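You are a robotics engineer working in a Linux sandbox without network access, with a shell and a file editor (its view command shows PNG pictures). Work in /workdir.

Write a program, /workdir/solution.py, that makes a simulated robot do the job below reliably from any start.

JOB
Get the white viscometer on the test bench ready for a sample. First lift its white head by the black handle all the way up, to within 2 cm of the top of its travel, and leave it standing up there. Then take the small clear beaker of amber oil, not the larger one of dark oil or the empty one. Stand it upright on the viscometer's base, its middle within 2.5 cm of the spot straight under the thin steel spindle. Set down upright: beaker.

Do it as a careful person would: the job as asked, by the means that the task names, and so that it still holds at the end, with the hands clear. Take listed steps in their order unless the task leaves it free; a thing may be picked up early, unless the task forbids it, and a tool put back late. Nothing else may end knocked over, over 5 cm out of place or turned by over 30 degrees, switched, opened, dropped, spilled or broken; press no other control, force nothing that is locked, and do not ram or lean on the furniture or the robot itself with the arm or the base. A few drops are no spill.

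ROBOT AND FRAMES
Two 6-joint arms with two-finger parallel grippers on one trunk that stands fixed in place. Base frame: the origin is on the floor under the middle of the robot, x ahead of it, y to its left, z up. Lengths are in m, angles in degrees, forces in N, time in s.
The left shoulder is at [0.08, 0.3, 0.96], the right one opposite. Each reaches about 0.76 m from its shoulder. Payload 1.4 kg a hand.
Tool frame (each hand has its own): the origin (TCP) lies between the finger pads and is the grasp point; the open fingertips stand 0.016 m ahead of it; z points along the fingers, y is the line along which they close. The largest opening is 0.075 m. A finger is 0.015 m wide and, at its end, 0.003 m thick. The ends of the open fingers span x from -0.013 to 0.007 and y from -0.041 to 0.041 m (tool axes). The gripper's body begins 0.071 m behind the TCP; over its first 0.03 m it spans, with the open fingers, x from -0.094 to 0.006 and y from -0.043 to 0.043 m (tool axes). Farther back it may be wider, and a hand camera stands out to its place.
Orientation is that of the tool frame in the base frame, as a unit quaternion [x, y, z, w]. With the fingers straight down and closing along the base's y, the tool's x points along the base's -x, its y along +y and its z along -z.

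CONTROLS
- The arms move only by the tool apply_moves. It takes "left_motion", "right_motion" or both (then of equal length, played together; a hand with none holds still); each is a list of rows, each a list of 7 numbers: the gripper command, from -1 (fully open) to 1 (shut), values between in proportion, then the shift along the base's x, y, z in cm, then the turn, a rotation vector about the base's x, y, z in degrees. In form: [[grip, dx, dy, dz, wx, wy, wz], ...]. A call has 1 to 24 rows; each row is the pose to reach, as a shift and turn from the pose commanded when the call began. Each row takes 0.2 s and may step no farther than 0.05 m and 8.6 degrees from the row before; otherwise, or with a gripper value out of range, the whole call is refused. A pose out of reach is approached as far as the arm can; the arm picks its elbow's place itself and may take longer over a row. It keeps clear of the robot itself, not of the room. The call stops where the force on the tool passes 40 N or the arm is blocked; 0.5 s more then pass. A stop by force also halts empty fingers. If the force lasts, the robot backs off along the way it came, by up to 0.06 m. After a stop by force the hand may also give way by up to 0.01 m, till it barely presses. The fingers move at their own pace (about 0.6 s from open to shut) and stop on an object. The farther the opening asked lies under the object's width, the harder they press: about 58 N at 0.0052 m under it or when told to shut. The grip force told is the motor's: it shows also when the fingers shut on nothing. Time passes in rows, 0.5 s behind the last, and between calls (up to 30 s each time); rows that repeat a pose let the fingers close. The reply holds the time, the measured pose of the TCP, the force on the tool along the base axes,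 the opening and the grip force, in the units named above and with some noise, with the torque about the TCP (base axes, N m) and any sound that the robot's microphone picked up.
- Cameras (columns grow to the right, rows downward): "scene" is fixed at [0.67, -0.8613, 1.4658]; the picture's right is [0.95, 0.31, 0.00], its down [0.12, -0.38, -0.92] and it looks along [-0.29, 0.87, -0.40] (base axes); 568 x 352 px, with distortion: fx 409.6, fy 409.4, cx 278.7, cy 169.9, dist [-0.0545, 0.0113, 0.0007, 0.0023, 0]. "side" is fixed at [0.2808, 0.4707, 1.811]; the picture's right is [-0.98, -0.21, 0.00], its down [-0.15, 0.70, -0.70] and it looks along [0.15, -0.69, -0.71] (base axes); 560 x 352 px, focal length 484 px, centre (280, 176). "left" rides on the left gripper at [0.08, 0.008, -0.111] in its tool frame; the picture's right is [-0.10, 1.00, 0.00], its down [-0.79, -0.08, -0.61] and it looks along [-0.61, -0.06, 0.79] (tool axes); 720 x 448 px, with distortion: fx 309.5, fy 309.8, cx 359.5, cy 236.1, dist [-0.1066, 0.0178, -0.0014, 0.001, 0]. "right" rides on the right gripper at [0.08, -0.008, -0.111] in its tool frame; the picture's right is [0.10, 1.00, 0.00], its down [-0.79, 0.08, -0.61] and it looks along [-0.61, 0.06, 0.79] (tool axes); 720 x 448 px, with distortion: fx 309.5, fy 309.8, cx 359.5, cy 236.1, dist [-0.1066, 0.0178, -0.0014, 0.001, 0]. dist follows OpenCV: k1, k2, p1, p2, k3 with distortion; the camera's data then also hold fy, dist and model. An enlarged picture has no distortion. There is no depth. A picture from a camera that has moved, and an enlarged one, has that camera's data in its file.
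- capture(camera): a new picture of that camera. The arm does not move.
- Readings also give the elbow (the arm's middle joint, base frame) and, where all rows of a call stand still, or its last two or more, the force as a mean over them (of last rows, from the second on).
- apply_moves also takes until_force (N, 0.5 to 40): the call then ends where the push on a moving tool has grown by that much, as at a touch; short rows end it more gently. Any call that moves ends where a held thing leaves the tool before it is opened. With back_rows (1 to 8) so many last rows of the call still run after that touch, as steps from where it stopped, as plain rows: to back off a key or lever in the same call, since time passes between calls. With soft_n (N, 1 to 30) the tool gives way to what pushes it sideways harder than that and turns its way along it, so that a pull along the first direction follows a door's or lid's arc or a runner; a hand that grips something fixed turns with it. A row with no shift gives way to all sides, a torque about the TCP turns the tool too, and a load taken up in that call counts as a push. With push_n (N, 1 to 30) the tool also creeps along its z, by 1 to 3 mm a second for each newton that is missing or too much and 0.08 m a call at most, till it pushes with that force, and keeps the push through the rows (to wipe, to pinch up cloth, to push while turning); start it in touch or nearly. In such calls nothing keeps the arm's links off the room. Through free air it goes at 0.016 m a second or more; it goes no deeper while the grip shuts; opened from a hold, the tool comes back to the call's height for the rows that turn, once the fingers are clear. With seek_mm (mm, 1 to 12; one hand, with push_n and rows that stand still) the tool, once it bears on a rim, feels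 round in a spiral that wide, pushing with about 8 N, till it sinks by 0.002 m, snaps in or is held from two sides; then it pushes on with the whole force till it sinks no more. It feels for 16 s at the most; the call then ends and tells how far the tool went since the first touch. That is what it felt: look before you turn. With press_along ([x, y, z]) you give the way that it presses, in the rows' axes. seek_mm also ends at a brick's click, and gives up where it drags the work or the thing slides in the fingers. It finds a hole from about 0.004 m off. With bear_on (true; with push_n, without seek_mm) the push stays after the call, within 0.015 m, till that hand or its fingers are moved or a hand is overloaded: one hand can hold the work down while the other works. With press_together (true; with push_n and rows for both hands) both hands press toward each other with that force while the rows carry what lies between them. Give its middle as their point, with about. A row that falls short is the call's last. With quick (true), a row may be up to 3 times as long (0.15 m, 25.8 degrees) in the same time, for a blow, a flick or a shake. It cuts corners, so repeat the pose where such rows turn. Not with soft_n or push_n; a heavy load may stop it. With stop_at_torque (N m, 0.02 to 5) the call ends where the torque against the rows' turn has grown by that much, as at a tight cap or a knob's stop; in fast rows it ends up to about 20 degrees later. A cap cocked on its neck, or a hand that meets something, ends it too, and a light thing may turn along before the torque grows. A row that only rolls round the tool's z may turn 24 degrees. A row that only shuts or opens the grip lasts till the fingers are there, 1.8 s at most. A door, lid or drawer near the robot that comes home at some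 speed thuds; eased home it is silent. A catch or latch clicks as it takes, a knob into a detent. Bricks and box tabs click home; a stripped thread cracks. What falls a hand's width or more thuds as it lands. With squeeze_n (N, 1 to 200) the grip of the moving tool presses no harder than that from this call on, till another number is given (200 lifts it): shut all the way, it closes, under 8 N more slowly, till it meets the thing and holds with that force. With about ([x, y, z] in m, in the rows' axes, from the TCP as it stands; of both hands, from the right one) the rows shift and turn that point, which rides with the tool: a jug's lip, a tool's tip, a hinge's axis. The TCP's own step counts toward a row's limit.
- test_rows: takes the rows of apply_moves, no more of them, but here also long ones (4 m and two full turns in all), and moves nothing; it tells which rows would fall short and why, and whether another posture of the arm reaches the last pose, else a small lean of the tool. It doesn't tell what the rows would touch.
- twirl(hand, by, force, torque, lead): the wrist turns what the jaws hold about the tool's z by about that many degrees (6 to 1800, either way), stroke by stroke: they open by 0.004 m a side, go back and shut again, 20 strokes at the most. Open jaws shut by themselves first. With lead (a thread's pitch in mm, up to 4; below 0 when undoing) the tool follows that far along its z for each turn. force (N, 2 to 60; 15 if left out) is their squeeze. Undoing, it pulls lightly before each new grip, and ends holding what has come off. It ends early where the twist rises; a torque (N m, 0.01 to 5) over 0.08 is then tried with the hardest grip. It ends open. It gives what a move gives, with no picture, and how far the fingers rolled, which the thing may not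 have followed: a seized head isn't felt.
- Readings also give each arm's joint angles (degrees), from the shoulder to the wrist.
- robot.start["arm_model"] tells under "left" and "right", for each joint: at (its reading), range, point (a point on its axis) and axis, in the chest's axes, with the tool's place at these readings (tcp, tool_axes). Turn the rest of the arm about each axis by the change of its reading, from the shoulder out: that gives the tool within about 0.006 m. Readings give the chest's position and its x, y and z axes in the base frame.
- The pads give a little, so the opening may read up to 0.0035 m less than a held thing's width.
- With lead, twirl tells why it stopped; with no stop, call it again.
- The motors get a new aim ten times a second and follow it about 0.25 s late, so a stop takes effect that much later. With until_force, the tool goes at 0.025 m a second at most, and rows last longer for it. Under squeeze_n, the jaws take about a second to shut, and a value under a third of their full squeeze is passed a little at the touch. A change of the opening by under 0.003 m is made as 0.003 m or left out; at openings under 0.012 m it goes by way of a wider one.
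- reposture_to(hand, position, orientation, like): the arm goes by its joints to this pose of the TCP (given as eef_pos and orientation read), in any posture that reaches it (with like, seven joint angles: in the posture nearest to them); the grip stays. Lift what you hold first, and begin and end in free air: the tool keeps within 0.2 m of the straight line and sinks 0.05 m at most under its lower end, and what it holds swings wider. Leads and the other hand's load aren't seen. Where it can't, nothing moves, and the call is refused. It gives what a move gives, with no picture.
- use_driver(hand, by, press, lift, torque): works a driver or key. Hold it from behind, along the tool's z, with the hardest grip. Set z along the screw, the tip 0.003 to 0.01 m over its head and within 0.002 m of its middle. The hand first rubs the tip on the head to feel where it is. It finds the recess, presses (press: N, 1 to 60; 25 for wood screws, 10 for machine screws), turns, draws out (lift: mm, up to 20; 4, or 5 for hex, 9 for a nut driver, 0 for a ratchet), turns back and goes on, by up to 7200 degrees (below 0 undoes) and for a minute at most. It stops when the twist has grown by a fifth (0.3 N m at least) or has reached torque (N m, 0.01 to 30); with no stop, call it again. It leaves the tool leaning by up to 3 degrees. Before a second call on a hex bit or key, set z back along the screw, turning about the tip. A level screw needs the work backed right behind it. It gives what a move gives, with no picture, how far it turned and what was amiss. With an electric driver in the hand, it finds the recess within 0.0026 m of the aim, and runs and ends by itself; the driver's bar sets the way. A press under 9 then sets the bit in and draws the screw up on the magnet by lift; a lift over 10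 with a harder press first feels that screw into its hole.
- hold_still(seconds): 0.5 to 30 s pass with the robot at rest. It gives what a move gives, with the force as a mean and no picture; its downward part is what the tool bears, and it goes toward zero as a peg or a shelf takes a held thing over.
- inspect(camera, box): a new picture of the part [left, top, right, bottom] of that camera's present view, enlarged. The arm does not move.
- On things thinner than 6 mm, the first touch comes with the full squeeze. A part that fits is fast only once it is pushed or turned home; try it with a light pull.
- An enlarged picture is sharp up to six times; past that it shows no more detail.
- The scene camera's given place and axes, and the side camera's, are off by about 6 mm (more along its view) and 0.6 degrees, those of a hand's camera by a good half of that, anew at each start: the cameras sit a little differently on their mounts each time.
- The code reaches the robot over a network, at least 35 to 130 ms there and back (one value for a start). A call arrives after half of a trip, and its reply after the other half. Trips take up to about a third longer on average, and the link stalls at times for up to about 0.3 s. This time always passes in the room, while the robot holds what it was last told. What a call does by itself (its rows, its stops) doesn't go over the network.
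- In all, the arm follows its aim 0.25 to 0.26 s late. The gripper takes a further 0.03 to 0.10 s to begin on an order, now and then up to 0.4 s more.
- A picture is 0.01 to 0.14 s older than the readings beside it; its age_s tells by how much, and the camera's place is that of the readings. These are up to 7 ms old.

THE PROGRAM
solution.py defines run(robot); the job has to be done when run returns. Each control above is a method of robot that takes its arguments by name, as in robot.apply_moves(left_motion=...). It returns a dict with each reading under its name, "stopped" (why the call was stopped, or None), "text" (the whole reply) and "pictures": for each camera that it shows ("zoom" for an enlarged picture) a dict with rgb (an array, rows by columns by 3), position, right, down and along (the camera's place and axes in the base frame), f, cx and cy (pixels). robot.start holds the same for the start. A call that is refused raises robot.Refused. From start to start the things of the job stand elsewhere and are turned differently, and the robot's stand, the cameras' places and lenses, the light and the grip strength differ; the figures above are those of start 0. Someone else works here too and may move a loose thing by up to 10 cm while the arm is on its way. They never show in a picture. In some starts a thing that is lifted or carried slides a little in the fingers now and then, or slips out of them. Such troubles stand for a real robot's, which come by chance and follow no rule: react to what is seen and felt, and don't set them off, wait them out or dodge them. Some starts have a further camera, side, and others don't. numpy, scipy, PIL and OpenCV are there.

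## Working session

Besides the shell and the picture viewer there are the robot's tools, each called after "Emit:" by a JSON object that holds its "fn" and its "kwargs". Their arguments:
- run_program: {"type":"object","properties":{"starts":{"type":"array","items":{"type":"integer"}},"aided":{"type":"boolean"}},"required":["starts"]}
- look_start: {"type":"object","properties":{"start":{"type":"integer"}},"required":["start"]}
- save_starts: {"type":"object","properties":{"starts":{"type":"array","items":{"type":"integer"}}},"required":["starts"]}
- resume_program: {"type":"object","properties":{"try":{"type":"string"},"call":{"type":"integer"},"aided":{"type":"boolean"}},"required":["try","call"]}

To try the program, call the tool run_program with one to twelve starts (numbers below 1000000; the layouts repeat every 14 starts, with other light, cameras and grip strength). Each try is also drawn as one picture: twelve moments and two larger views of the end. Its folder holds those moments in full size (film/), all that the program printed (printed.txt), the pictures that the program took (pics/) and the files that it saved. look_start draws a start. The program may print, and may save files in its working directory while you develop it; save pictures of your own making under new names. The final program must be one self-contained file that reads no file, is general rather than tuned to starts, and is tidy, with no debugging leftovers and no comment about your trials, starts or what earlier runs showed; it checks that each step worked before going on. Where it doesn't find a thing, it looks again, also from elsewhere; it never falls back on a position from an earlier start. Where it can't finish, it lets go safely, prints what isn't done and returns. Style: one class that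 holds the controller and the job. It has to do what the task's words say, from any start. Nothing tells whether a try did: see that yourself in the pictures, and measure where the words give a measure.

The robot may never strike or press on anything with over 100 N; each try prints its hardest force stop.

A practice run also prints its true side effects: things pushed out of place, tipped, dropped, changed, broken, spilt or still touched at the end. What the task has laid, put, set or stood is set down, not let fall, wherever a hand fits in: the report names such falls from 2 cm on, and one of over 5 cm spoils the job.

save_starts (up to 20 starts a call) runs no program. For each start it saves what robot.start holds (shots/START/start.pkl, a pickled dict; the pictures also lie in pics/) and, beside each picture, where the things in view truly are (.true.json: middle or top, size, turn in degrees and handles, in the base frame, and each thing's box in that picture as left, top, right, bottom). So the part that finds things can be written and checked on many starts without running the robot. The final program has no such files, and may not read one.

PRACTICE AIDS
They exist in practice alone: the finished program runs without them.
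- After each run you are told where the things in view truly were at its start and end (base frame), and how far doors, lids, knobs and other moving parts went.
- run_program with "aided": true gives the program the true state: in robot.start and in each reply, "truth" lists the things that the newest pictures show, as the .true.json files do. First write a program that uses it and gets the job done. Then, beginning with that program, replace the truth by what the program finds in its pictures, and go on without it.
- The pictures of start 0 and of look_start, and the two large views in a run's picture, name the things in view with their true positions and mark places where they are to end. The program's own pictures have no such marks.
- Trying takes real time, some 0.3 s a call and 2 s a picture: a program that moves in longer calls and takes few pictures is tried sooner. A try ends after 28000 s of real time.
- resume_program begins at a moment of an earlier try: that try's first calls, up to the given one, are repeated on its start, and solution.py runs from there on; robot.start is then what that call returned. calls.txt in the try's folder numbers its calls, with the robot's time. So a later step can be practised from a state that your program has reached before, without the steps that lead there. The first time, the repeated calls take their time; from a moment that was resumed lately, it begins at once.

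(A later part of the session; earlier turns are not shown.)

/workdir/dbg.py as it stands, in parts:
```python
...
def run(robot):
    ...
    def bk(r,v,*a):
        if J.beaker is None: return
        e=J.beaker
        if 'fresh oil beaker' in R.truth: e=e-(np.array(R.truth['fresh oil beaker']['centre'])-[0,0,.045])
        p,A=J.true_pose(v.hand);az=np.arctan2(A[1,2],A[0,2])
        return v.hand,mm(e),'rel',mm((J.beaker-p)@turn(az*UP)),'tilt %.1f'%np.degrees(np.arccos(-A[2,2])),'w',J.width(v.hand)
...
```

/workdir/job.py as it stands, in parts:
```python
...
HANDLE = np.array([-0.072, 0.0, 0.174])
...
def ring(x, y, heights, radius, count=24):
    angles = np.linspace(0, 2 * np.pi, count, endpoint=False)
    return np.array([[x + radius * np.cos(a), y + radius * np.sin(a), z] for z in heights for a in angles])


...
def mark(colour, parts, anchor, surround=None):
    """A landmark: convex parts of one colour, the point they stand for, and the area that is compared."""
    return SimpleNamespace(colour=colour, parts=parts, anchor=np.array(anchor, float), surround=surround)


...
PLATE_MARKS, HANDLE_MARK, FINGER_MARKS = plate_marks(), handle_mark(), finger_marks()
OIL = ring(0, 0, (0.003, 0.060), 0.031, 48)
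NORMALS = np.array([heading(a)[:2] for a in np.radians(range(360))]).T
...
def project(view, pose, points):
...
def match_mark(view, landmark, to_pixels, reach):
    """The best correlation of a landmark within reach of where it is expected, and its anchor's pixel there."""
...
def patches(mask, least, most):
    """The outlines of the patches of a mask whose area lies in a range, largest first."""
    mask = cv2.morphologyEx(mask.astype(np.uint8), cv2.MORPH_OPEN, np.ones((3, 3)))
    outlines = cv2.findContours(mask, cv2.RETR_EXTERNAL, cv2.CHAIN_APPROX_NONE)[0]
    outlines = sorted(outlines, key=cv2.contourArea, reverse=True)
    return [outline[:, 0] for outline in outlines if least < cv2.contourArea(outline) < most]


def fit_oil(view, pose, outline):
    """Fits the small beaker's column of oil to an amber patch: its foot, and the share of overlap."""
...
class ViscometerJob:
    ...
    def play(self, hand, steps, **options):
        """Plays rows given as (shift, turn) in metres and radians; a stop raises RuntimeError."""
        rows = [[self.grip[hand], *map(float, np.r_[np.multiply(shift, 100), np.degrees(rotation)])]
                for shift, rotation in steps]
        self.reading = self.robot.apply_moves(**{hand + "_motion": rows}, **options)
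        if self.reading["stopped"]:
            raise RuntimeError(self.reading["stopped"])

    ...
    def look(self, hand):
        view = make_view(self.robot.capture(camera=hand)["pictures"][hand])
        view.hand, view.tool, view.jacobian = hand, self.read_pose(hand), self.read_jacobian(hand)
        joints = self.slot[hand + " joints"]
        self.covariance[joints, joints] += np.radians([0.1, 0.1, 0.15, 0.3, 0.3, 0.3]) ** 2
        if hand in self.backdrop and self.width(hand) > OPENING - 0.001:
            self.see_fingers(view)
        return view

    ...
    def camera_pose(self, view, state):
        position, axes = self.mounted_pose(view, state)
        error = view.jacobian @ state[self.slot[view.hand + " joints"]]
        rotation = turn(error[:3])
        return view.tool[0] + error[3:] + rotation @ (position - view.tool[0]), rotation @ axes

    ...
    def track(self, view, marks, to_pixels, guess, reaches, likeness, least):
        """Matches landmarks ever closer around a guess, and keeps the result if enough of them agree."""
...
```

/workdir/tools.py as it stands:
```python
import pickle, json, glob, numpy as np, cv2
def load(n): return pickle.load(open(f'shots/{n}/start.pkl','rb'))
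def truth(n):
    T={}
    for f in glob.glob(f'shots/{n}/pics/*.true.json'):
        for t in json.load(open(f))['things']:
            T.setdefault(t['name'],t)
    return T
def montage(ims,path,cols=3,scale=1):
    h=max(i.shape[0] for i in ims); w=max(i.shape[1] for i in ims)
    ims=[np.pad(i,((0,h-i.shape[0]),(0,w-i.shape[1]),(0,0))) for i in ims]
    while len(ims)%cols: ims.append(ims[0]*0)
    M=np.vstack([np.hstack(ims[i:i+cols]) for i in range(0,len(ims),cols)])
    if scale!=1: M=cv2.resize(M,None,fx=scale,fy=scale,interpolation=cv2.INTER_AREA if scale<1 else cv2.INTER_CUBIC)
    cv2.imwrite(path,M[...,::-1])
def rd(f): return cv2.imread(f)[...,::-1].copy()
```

View /workdir/pics/m.png

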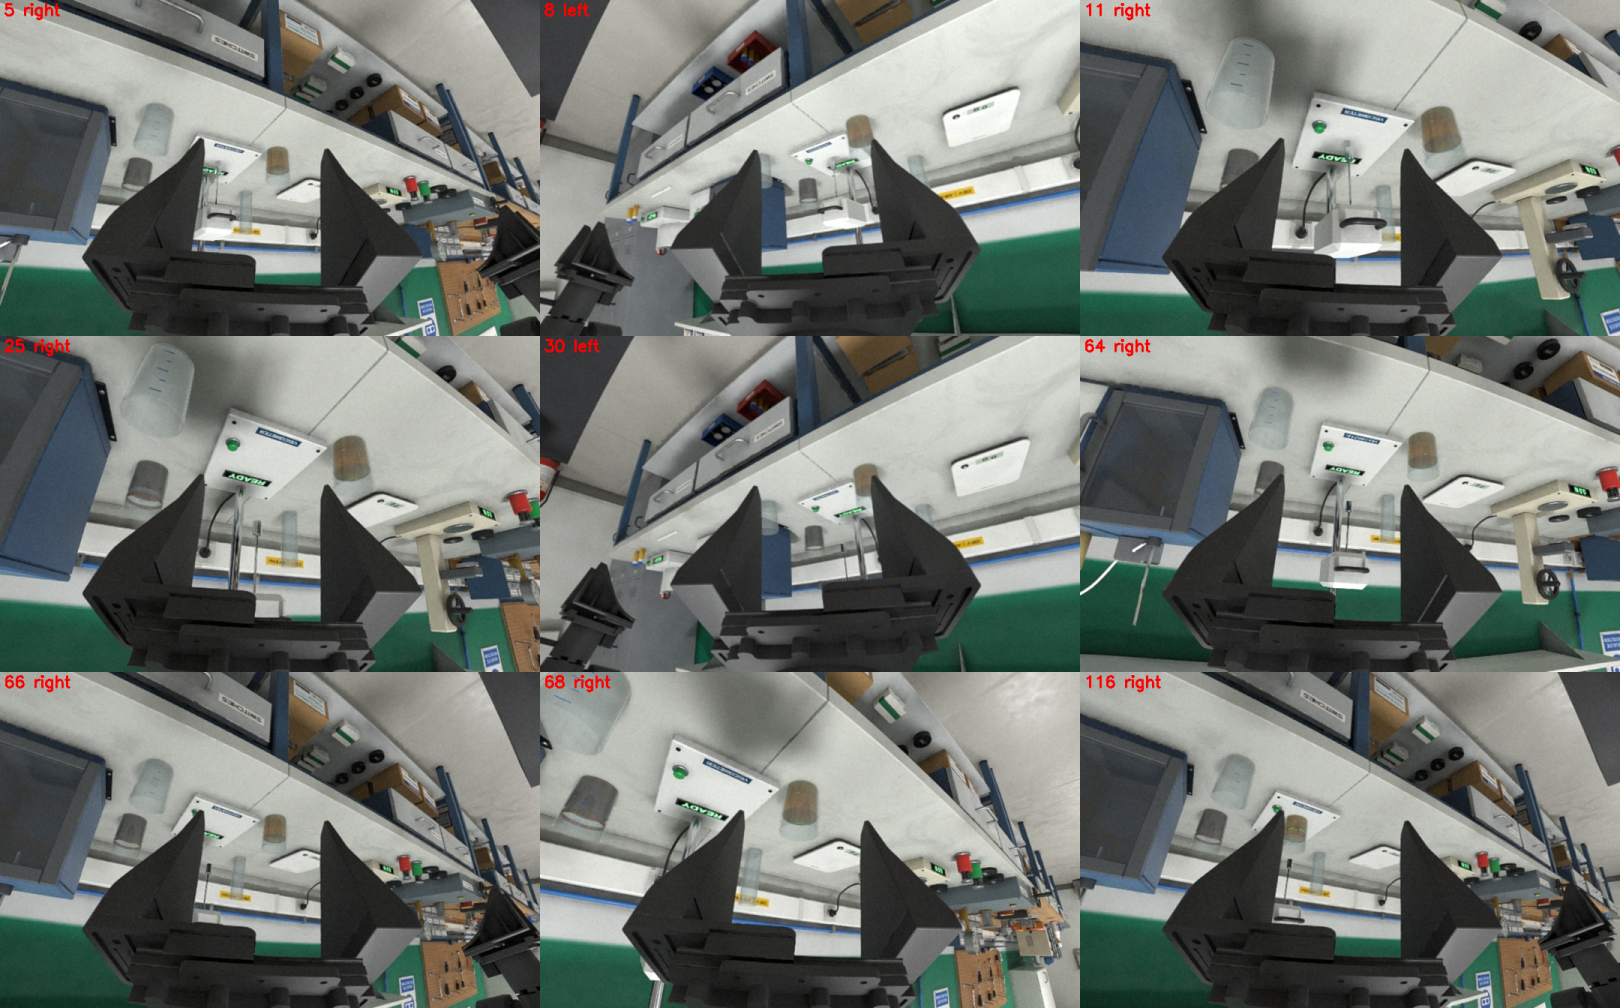

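```bash
cd /workdir; cat > rp.py <<'E'
"""replay helper: yields (run, index, J, view, truth, kw) for each capture, with the logged state"""
import pickle,numpy as np,cv2
from tools import *
from job import *
import job
class R: pass
def views(run,sel=None):
    L=pickle.load(open(f'runs/{run}/log.pkl','rb'));r=R();r.start=L[0][2];J=ViscometerJob(r);rd_=r.start
    caps=[i for i,e in enumerate(L) if e[0]=='capture']
    for i,(k,kw,o) in enumerate(L):
        if k=='apply_moves': rd_=o
        if k=='capture' and (sel is None or i in sel):
            J.reading=rd_;J.backdrop={};r.capture=lambda camera:o
            J.state=kw['state'].copy();J.covariance=kw['cov'].copy()
            v=J.look(kw['camera']);v.rgb=o['pictures'][kw['camera']]['rgb']
            v.after=L[i+1][1]['state'] if i+1<len(L) else J.state
            yield i,J,v,{t['name']:t for t in o.get('truth') or []},kw
def crop(src,px,size=300,polys=(),k=.8):
    c=px.mean(0);Z=size/2/(np.ptp(px,axis=0).max()*k);M=np.array([[Z,0,size/2-Z*c[0]],[0,Z,size/2-Z*c[1]]])
    x=cv2.warpAffine(src,M,(size,size),flags=cv2.INTER_CUBIC)
    for p,col,hull in polys:
        q=((p@M[:,:2].T+M[:,2])*16).astype(np.int32);cv2.polylines(x,[cv2.convexHull(q) if hull else q],True,col,1,cv2.LINE_AA,shift=4)
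    return x
def grey(m,top): return np.repeat((np.clip(m/top*.8+.2,0,1)*255).astype(np.uint8)[...,None],3,2)
E
cat > t13.py <<'E'
from rp import *
ims=[]
for run,sel in (('010_start4',(5,8,11,68,71,73,116)),('010_start3',(8,41,43,45,175))):
  for i,J,v,tr,kw in views(run,sel):
    J.state=v.after
    if 'fresh oil beaker' not in tr: continue
    foot=np.array(tr['fresh oil beaker']['centre'])-[0,0,.045]
    pose=J.camera_pose(v,J.state);px=project(v,pose,OIL+foot)
    pol=[(px,(255,0,0),1)]
    for ol in patches(v.maps['amber']>.045,100,1e5):
        if np.linalg.norm(ol.mean(0)-px.mean(0))<np.ptp(px,axis=0).max()/2:
            pol.append((ol,(0,255,0),0));f,ov=fit_oil(v,pose,ol);print(run,i,f is not None and (f-foot).round(4),round(ov,2))
    ims+=[crop(v.rgb,px,260,pol[:1]),crop(grey(v.maps['amber'],.2),px,260,pol)]
montage(ims,'pics/m.png',6)
for run in('010_start4','010_start3'):
  for i,J,v,tr,kw in views(run):
    if 'viscometer head' not in tr or i>120: continue
    J.state=v.after.copy();sc=[]
    for l in np.linspace(-.008,.113,25):
        J.state[4]=l;sc.append(match_mark(v,HANDLE_MARK,partial(J.viscometer_pixels,v,J.state),6)[0])
    print(run,i,round(tr['viscometer head']['centre'][2]-1.05,3),round(np.linspace(-.008,.113,25)[np.argmax(sc)],3),round(max(sc),2),end=' | ')
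E
python3 t13.py
```

```text
010_start4 5 [ 0.0501  0.0563 -0.0277] 0.94
010_start4 8 [ 0.0671 -0.0169 -0.0401] 0.96
010_start4 11 [ 0.0269  0.0207 -0.0261] 0.95
010_start4 68 [ 0.0333  0.0181 -0.0279] 0.97
010_start4 71 [ 0.0212  0.0069 -0.0087] 0.91
010_start4 73 [ 0.0062  0.0012 -0.0003] 0.89
010_start4 116 [ 0.0769  0.0218 -0.0418] 0.89
010_start3 8 [ 0.0011 -0.0035 -0.008 ] 0.97
010_start3 41 [ 0.0343 -0.0153 -0.0338] 0.92
010_start3 43 [ 0.0289 -0.0137 -0.0266] 0.95
010_start3 45 [ 0.025  -0.0133 -0.013 ] 0.9
010_start3 175 [ 0.0595 -0.0181 -0.0412] 0.94
010_start4 5 0.0 0.093 0.75 | 010_start4 8 0.0 -0.008 0.83 | 010_start4 11 0.0 0.002 0.87 | 010_start4 13 0.0 0.002 0.83 | 010_start4 17 0.0 0.002 0.86 | 010_start4 25 0.105 0.012 0.5 | 010_start4 27 0.105 0.108 0.57 | 010_start4 30 0.105 0.083 0.74 | 010_start4 32 0.105 0.108 0.85 | 010_start4 36 0.105 0.103 0.83 | 010_start4 45 0.099 0.012 0.52 | 010_start4 47 0.099 0.108 0.53 | 010_start4 50 0.099 0.073 0.67 | 010_start4 55 0.099 0.083 0.52 | 010_start4 61 0.099 0.088 0.9 | 010_start4 64 0.099 0.098 0.89 | 010_start4 66 0.099 0.068 0.65 | 010_start4 68 0.099 0.088 0.48 | 010_start4 71 0.099 0.052 0.24 | 010_start4 73 0.099 0.042 0.06 | 010_start4 76 0.099 -0.003 0 | 010_start4 78 0.099 -0.008 0 | 010_start4 80 0.099 -0.008 0 | 010_start4 82 0.099 -0.008 0 | 010_start4 86 0.099 -0.008 0 | 010_start4 89 0.099 0.042 0.12 | 010_start4 91 0.099 -0.008 0.07 | 010_start4 93 0.099 -0.008 0.27 | 010_start4 95 0.099 -0.008 0.22 | 010_start4 99 0.099 -0.003 0.21 | 010_start4 102 0.099 -0.008 0 | 010_start4 114 0.099 0.002 0.52 | 010_start4 116 0.099 0.103 0.8 | 010_start3 5 0.0 0.002 0.85 | 010_start3 8 0.0 0.002 0.82 | 010_start3 10 0.0 0.002 0.84 | 010_start3 14 0.0 0.002 0.84 | 010_start3 22 0.105 0.098 0.52 | 010_start3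 24 0.105 0.098 0.68 | 010_start3 27 0.105 0.073 0.69 | 010_start3 33 0.105 0.108 0.55 | 010_start3 36 0.105 0.098 0.7 | 010_start3 39 0.105 0.098 0.91 | 010_start3 41 0.105 0.113 0.69 | 010_start3 43 0.105 0.088 0.71 | 010_start3 45 0.105 0.103 0.6 | 010_start3 49 0.105 0.093 0.52 | 010_start3 51 0.105 0.063 0.65 | 010_start3 54 0.105 0.063 0.69 | 010_start3 60 0.105 0.113 0.53 | 010_start3 65 0.105 0.098 0.66 | 010_start3 68 0.105 0.103 0.92 | 010_start3 70 0.105 0.012 0.07 | 010_start3 74 0.105 0.108 0.11 | 010_start3 76 0.105 0.073 0.69 | 010_start3 79 0.105 0.037 0.65 | 010_start3 85 0.105 0.078 0.49 | 010_start3 90 0.105 0.103 0.72 | 010_start3 93 0.105 0.103 0.92 | 010_start3 95 0.105 0.007 0.06 | 010_start3 99 0.105 -0.008 0 | 010_start3 101 0.105 0.073 0.67 | 010_start3 104 0.105 0.037 0.63 | 010_start3 110 0.105 0.083 0.47 | 010_start3 114 0.105 0.098 0.77 | 010_start3 117 0.105 0.108 0.93 | 010_start3 119 0.105 0.022 0.08 | 
```

View /workdir/pics/m.png

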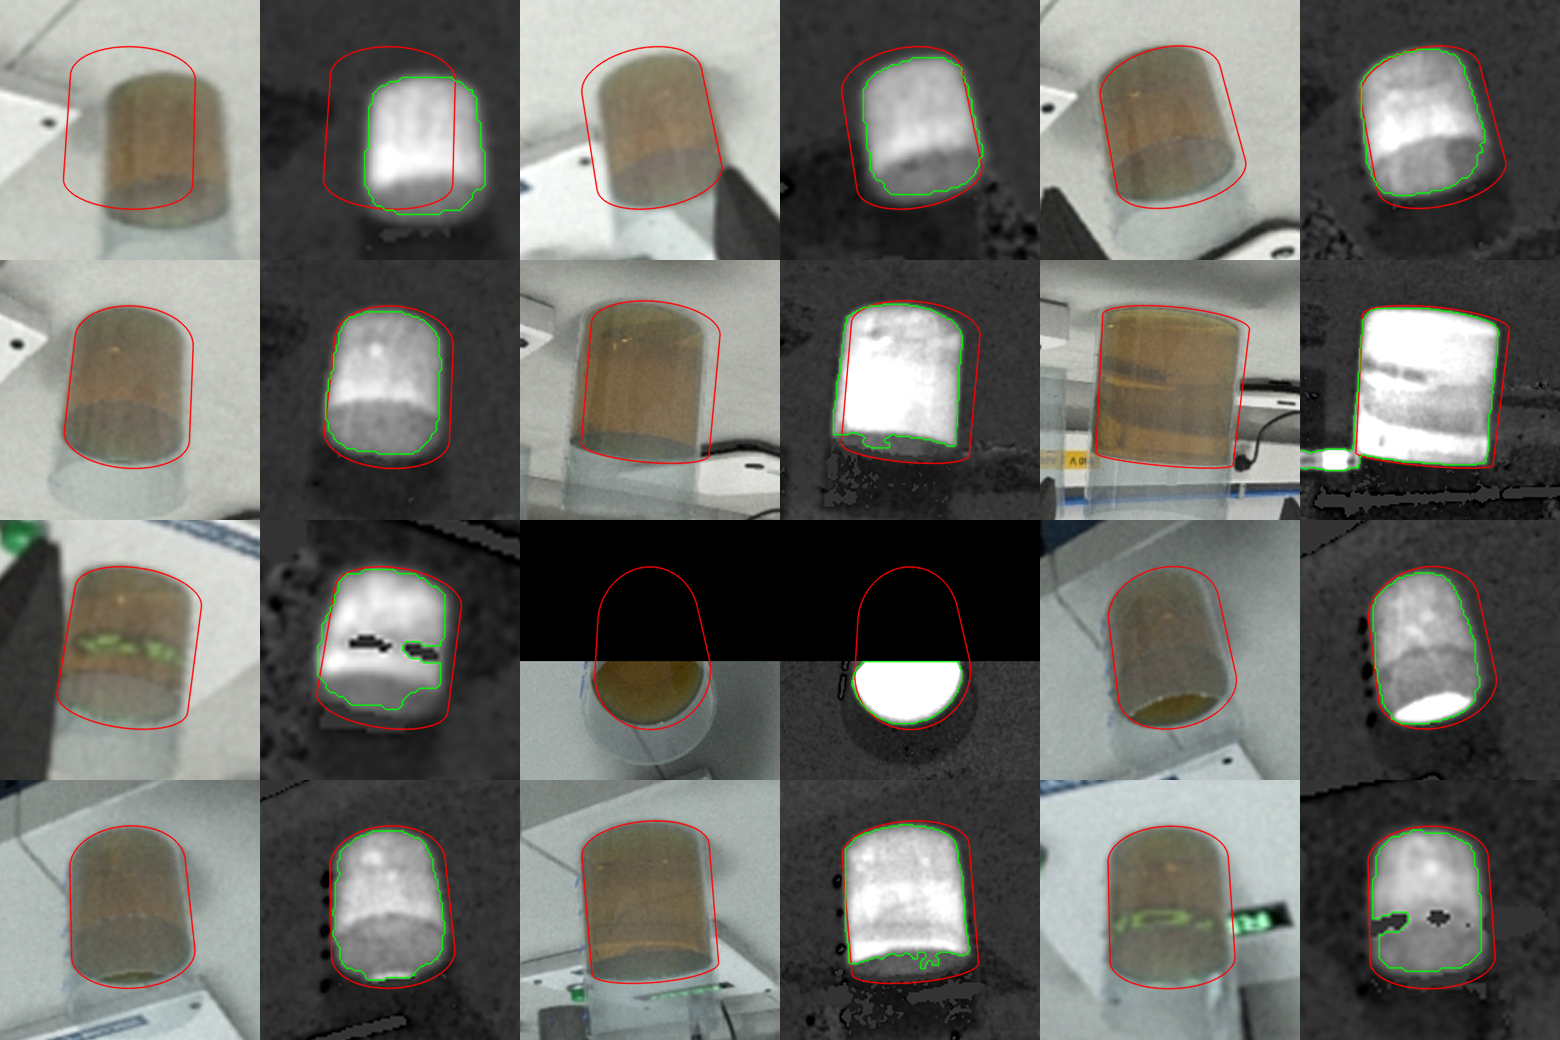

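```bash
cd /workdir; cat > t14.py <<'E'
from rp import *
import job
D=[]
for run in('010_start4','010_start3'):
  for i,J,v,tr,kw in views(run):
    if 'viscometer head' not in tr or i>120: continue
    J.state=v.after.copy()
    if not J.track(v,PLATE_MARKS,partial(J.viscometer_pixels,v),J.state,(10,5,3),.7,5): continue
    img=v.rgb.astype(np.float32)+4;l=img.mean(2);img/=np.median(l[l>=np.median(l)])
    out=[]
    for name,m in (('red',v.maps['dark']),('clip.5',-np.minimum(img.mean(2),.5)),('clip.65',-np.minimum(img.mean(2),.65)),('log',-np.log(np.clip(img.max(2),.2,.8)))):
        v.maps['dark']=m.astype(np.float32);sc=[];s=J.state.copy()
        LL=np.linspace(-.008,.113,25)
        for l in LL:
            s[4]=l;sc.append(match_mark(v,HANDLE_MARK,partial(J.viscometer_pixels,v,s),6)[0])
        sc=np.array(sc);t=tr['viscometer head']['centre'][2]-1.05;near=abs(LL-t)<.008;far=abs(LL-t)>.016
        out.append('%s %.2f/%.2f'%(name,sc[near].max(),sc[far].max()))
    print(run,i,round(t,3),*out)
E
python3 t14.py
cat > t15.py <<'E'
from rp import *
D=[]
for run in('010_start4','010_start3'):
  for i,J,v,tr,kw in views(run):
    if 'fresh oil beaker' not in tr or (run[-1]=='4' and i<8): continue
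    J.state=v.after
    foot=np.array(tr['fresh oil beaker']['centre'])-[0,0,.045]
    pose=J.camera_pose(v,J.state);px=project(v,pose,OIL+foot)
    if px.min()<0 or (px>v.size).any(): continue
    for ol in patches(v.maps['amber']>.035,100,1e5):
        if np.linalg.norm(ol.mean(0)-px.mean(0))<np.ptp(px,axis=0).max()/4:
            f,ov=fit_oil(v,pose,ol)
            if ov>.88:
                hidden=(v.maps['light']<.4)&(v.maps['amber']<.045);b=cv2.dilate(hidden.astype(np.uint8),np.ones((7,7)))
                D.append((v,pose,ol[b[ol[:,1],ol[:,0]]==0][::2]@NORMALS,foot,i))
print(len(D))
def res(p,ret=False):
    oil=ring(0,0,(p[1],p[2]),p[0],48);out=[]
    for v,pose,al,foot,i in D:
        g=lambda f:(al+p[3]-(project(v,pose,oil+f)@NORMALS).max(0)).max(1)
        s=least_squares(g,foot,loss='cauchy',x_scale=.01,max_nfev=30);d=foot+[0,0,.03]-pose[0];n=np.linalg.norm(d)
        out.append((n,(s.x-foot)@d/n,s.x[2]-foot[2],s.cost/len(al)))
    return np.array(out)
for p in ([.031,.003,.06,.5],[.030,.003,.06,.5],[.030,.003,.059,1.],[.0305,.003,.0595,1.5],[.030,.002,.059,1.],[.030,.004,.059,1.]):
    r=res(p);print(p,[ (r[(r[:,0]>a)&(r[:,0]<b),1:].mean(0)*1000).round(1).tolist() for a,b in((0,.15),(.15,.23),(.23,.33),(.33,.48),(.48,1))])
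E
python3 t15.py
```

```text
010_start4 8 0.0 red 0.83/0.71 clip.5 0.73/0.71 clip.65 0.81/0.76 log 0.82/0.75
010_start4 11 0.0 red 0.87/0.29 clip.5 0.75/0.00 clip.65 0.83/0.02 log 0.83/0.28
010_start4 13 0.0 red 0.83/0.35 clip.5 0.67/0.15 clip.65 0.74/0.24 log 0.75/0.19
010_start4 17 0.0 red 0.85/0.37 clip.5 0.71/0.29 clip.65 0.77/0.23 log 0.78/0.26
010_start4 25 0.105 red 0.00/0.49 clip.5 0.00/0.10 clip.65 0.00/0.17 log 0.57/0.13
010_start4 27 0.105 red 0.58/0.55 clip.5 0.51/0.10 clip.65 0.51/0.68 log 0.57/0.70
010_start4 30 0.105 red 0.25/0.72 clip.5 0.26/0.71 clip.65 0.25/0.71 log 0.26/0.72
010_start4 32 0.105 red 0.85/0.42 clip.5 0.65/0.11 clip.65 0.73/0.11 log 0.74/0.12
010_start4 36 0.105 red 0.83/0.10 clip.5 0.65/0.10 clip.65 0.72/0.10 log 0.74/0.08
010_start4 45 0.099 red 0.34/0.52 clip.5 0.19/0.09 clip.65 0.22/0.16 log 0.24/0.13
010_start4 47 0.099 red 0.00/0.00 clip.5 0.00/0.00 clip.65 0.00/0.00 log 0.00/0.00
010_start4 50 0.099 red 0.23/0.66 clip.5 0.24/0.61 clip.65 0.24/0.63 log 0.24/0.64
010_start4 64 0.099 red 0.89/0.19 clip.5 0.71/0.10 clip.65 0.81/0.31 log 0.82/0.47
010_start4 66 0.099 red 0.47/0.66 clip.5 0.47/0.65 clip.65 0.47/0.70 log 0.47/0.72
010_start4 68 0.099 red 0.21/0.47 clip.5 0.24/0.46 clip.65 0.24/0.46 log 0.34/0.39
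010_start4 71 0.099 red 0.47/0.19 clip.5 0.42/0.11 clip.65 0.46/0.15 log 0.45/0.15
010_start4 95 0.099 red 0.00/0.24 clip.5 0.00/0.24 clip.65 0.00/0.25 log 0.00/0.24
010_start4 114 0.099 red 0.00/0.00 clip.5 0.22/0.08 clip.65 0.22/0.15 log 0.18/0.14
010_start4 116 0.099 red 0.80/0.64 clip.5 0.71/0.53 clip.65 0.79/0.65 log 0.80/0.69
010_start3 5 0.0 red 0.85/0.69 clip.5 0.68/0.37 clip.65 0.80/0.42 log 0.81/0.41
010_start3 8 0.0 red 0.83/0.00 clip.5 0.75/0.03 clip.65 0.80/0.03 log 0.80/0.05
010_start3 10 0.0 red 0.83/0.39 clip.5 0.67/0.18 clip.65 0.75/0.15 log 0.75/0.16
010_start3 14 0.0 red 0.83/0.39 clip.5 0.67/0.29 clip.65 0.74/0.25 log 0.74/0.02
010_start3 22 0.105 red 0.51/0.07 clip.5 0.58/0.46 clip.65 0.55/0.04 log 0.00/0.58
010_start3 24 0.105 red 0.67/0.62 clip.5 0.65/0.22 clip.65 0.65/0.70 log 0.65/0.60
010_start3 27 0.105 red 0.36/0.69 clip.5 0.00/0.44 clip.65 0.00/0.74 log 0.00/0.70
010_start3 39 0.105 red 0.92/0.24 clip.5 0.73/0.12 clip.65 0.83/0.10 log 0.84/0.07
010_start3 41 0.105 red 0.00/0.66 clip.5 0.34/0.48 clip.65 0.39/0.70 log 0.00/0.74
010_start3 43 0.105 red 0.00/0.71 clip.5 0.00/0.69 clip.65 0.00/0.69 log 0.00/0.63
010_start3 45 0.105 red 0.60/0.04 clip.5 0.52/0.36 clip.65 0.56/0.41 log 0.63/0.37
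010_start3 49 0.105 red 0.00/0.08 clip.5 0.03/0.62 clip.65 0.03/0.58 log 0.04/0.55
010_start3 51 0.105 red 0.00/0.65 clip.5 0.00/0.53 clip.65 0.00/0.71 log 0.68/0.70
010_start3 54 0.105 red 0.41/0.64 clip.5 0.26/0.00 clip.65 0.32/0.75 log 0.31/0.71
010_start3 68 0.105 red 0.92/0.00 clip.5 0.73/0.00 clip.65 0.83/0.60 log 0.84/0.66
010_start3 70 0.105 red 0.00/0.07 clip.5 0.00/0.19 clip.65 0.00/0.08 log 0.00/0.07
010_start3 74 0.105 red 0.51/0.08 clip.5 0.59/0.26 clip.65 0.56/0.54 log 0.51/0.37
010_start3 76 0.105 red 0.00/0.69 clip.5 0.00/0.64 clip.65 0.00/0.77 log 0.00/0.74
010_start3 79 0.105 red 0.39/0.67 clip.5 0.00/0.00 clip.65 0.29/0.00 log 0.29/0.00
010_start3 93 0.105 red 0.92/0.22 clip.5 0.73/0.02 clip.65 0.83/0.00 log 0.84/0.63
010_start3 95 0.105 red 0.00/0.06 clip.5 0.00/0.11 clip.65 0.00/0.09 log 0.00/0.07
010_start3 99 0.105 red 0.00/0.00 clip.5 0.59/0.09 clip.65 0.55/0.07 log 0.11/0.56
010_start3 101 0.105 red 0.00/0.67 clip.5 0.65/0.63 clip.65 0.65/0.75 log 0.65/0.73
010_start3 104 0.105 red 0.38/0.63 clip.5 0.00/0.00 clip.65 0.00/0.74 log 0.00/0.71
010_start3 117 0.105 red 0.93/0.60 clip.5 0.73/0.15 clip.65 0.84/0.60 log 0.85/0.64
010_start3 119 0.105 red 0.00/0.07 clip.5 0.00/0.35 clip.65 0.00/0.08 log 0.00/0.41
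64
[0.031, 0.003, 0.06, 0.5] [[3.6, 0.6, 639.8], [4.9, -0.6, 536.6], [23.4, -9.5, 497.6], [37.0, -24.5, 257.4], [56.4, -31.4, 208.7]]
[0.03, 0.003, 0.06, 0.5] [[2.2, 0.7, 544.0], [2.9, -0.6, 404.4], [19.3, -8.2, 622.4], [26.7, -18.1, 235.4], [44.6, -25.6, 239.9]]
[0.03, 0.003, 0.059, 1.0] [[0.1, 1.1, 566.9], [-0.3, 0.0, 442.6], [13.0, -5.6, 570.8], [15.6, -11.0, 239.0], [23.2, -15.0, 234.3]]
[0.0305, 0.003, 0.0595, 1.5] [[1.0, 0.9, 583.6], [0.5, -0.2, 468.0], [13.3, -5.9, 559.6], [13.9, -10.1, 237.7], [16.1, -11.8, 239.2]]
[0.03, 0.002, 0.059, 1.0] [[1.6, 1.7, 547.8], [1.6, 0.5, 405.0], [15.9, -6.1, 642.6], [17.8, -12.0, 231.0], [28.0, -16.9, 254.3]]
[0.03, 0.004, 0.059, 1.0] [[-1.4, 0.6, 642.3], [-2.4, -0.4, 541.2], [10.4, -5.3, 504.2], [13.5, -10.0, 251.3], [18.5, -13.1, 216.7]]
```

```bash
cd /workdir; cat > t16.py <<'E'
from rp import *
from scipy.optimize import minimize
def hm(p):
    r,leg,w,c=p
    ball = np.vstack([ring(0, 0, (r * np.sin(e),), r * np.cos(e), 12) for e in np.radians(range(-90, 91, 30))])
    half = [(leg, w)] + [(c - c * np.sin(a), w-c + c * np.cos(a)) for a in np.radians([0, 30, 60, 90])]
    path = HANDLE + np.array([(x, y, 0) for x, y in half] + [(x, -y, 0) for x, y in half[::-1]])
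    return mark("dark", [np.vstack([a + ball, b + ball]) for a, b in zip(path, path[1:])], HANDLE)
D=[]
for run,sel in (('010_start4',(11,13,17,32,64)),('010_start3',(5,8,10,14,39))):
  for i,J,v,tr,kw in views(run,sel):
    s=v.after.copy();s[4]=tr['viscometer head']['centre'][2]-1.05
    D.append((v,partial(J.viscometer_pixels,v,s)))
f=lambda p:np.array([match_mark(v,hm(p/1000),g,12)[0] for v,g in D])
p0=np.array([5,32,25,10.]);print(f(p0).round(2))
r=minimize(lambda p:-f(p).mean(),p0,method='Nelder-Mead',options=dict(maxfev=120,initial_simplex=np.vstack([p0,p0+np.diag([-.7,-4,2,3])])))
print(r.x,f(r.x).round(2))
ims=[]
for v,g in D:
    m=hm(r.x/1000);s,px=match_mark(v,m,g,12);d=px-g(m.anchor);P=[g(p)+d for p in m.parts]
    ims.append(crop(v.rgb,np.vstack(P),300,[(p,(255,0,0),1) for p in P]))
montage(ims,'pics/m.png',5)
E
python3 t16.py
```

```text
[0.87 0.83 0.85 0.85 0.88 0.84 0.82 0.83 0.83 0.92]
[ 4.64024508 29.33994972 27.45132535 10.29694833] [0.94 0.92 0.89 0.92 0.91 0.88 0.9  0.92 0.87 0.95]
```

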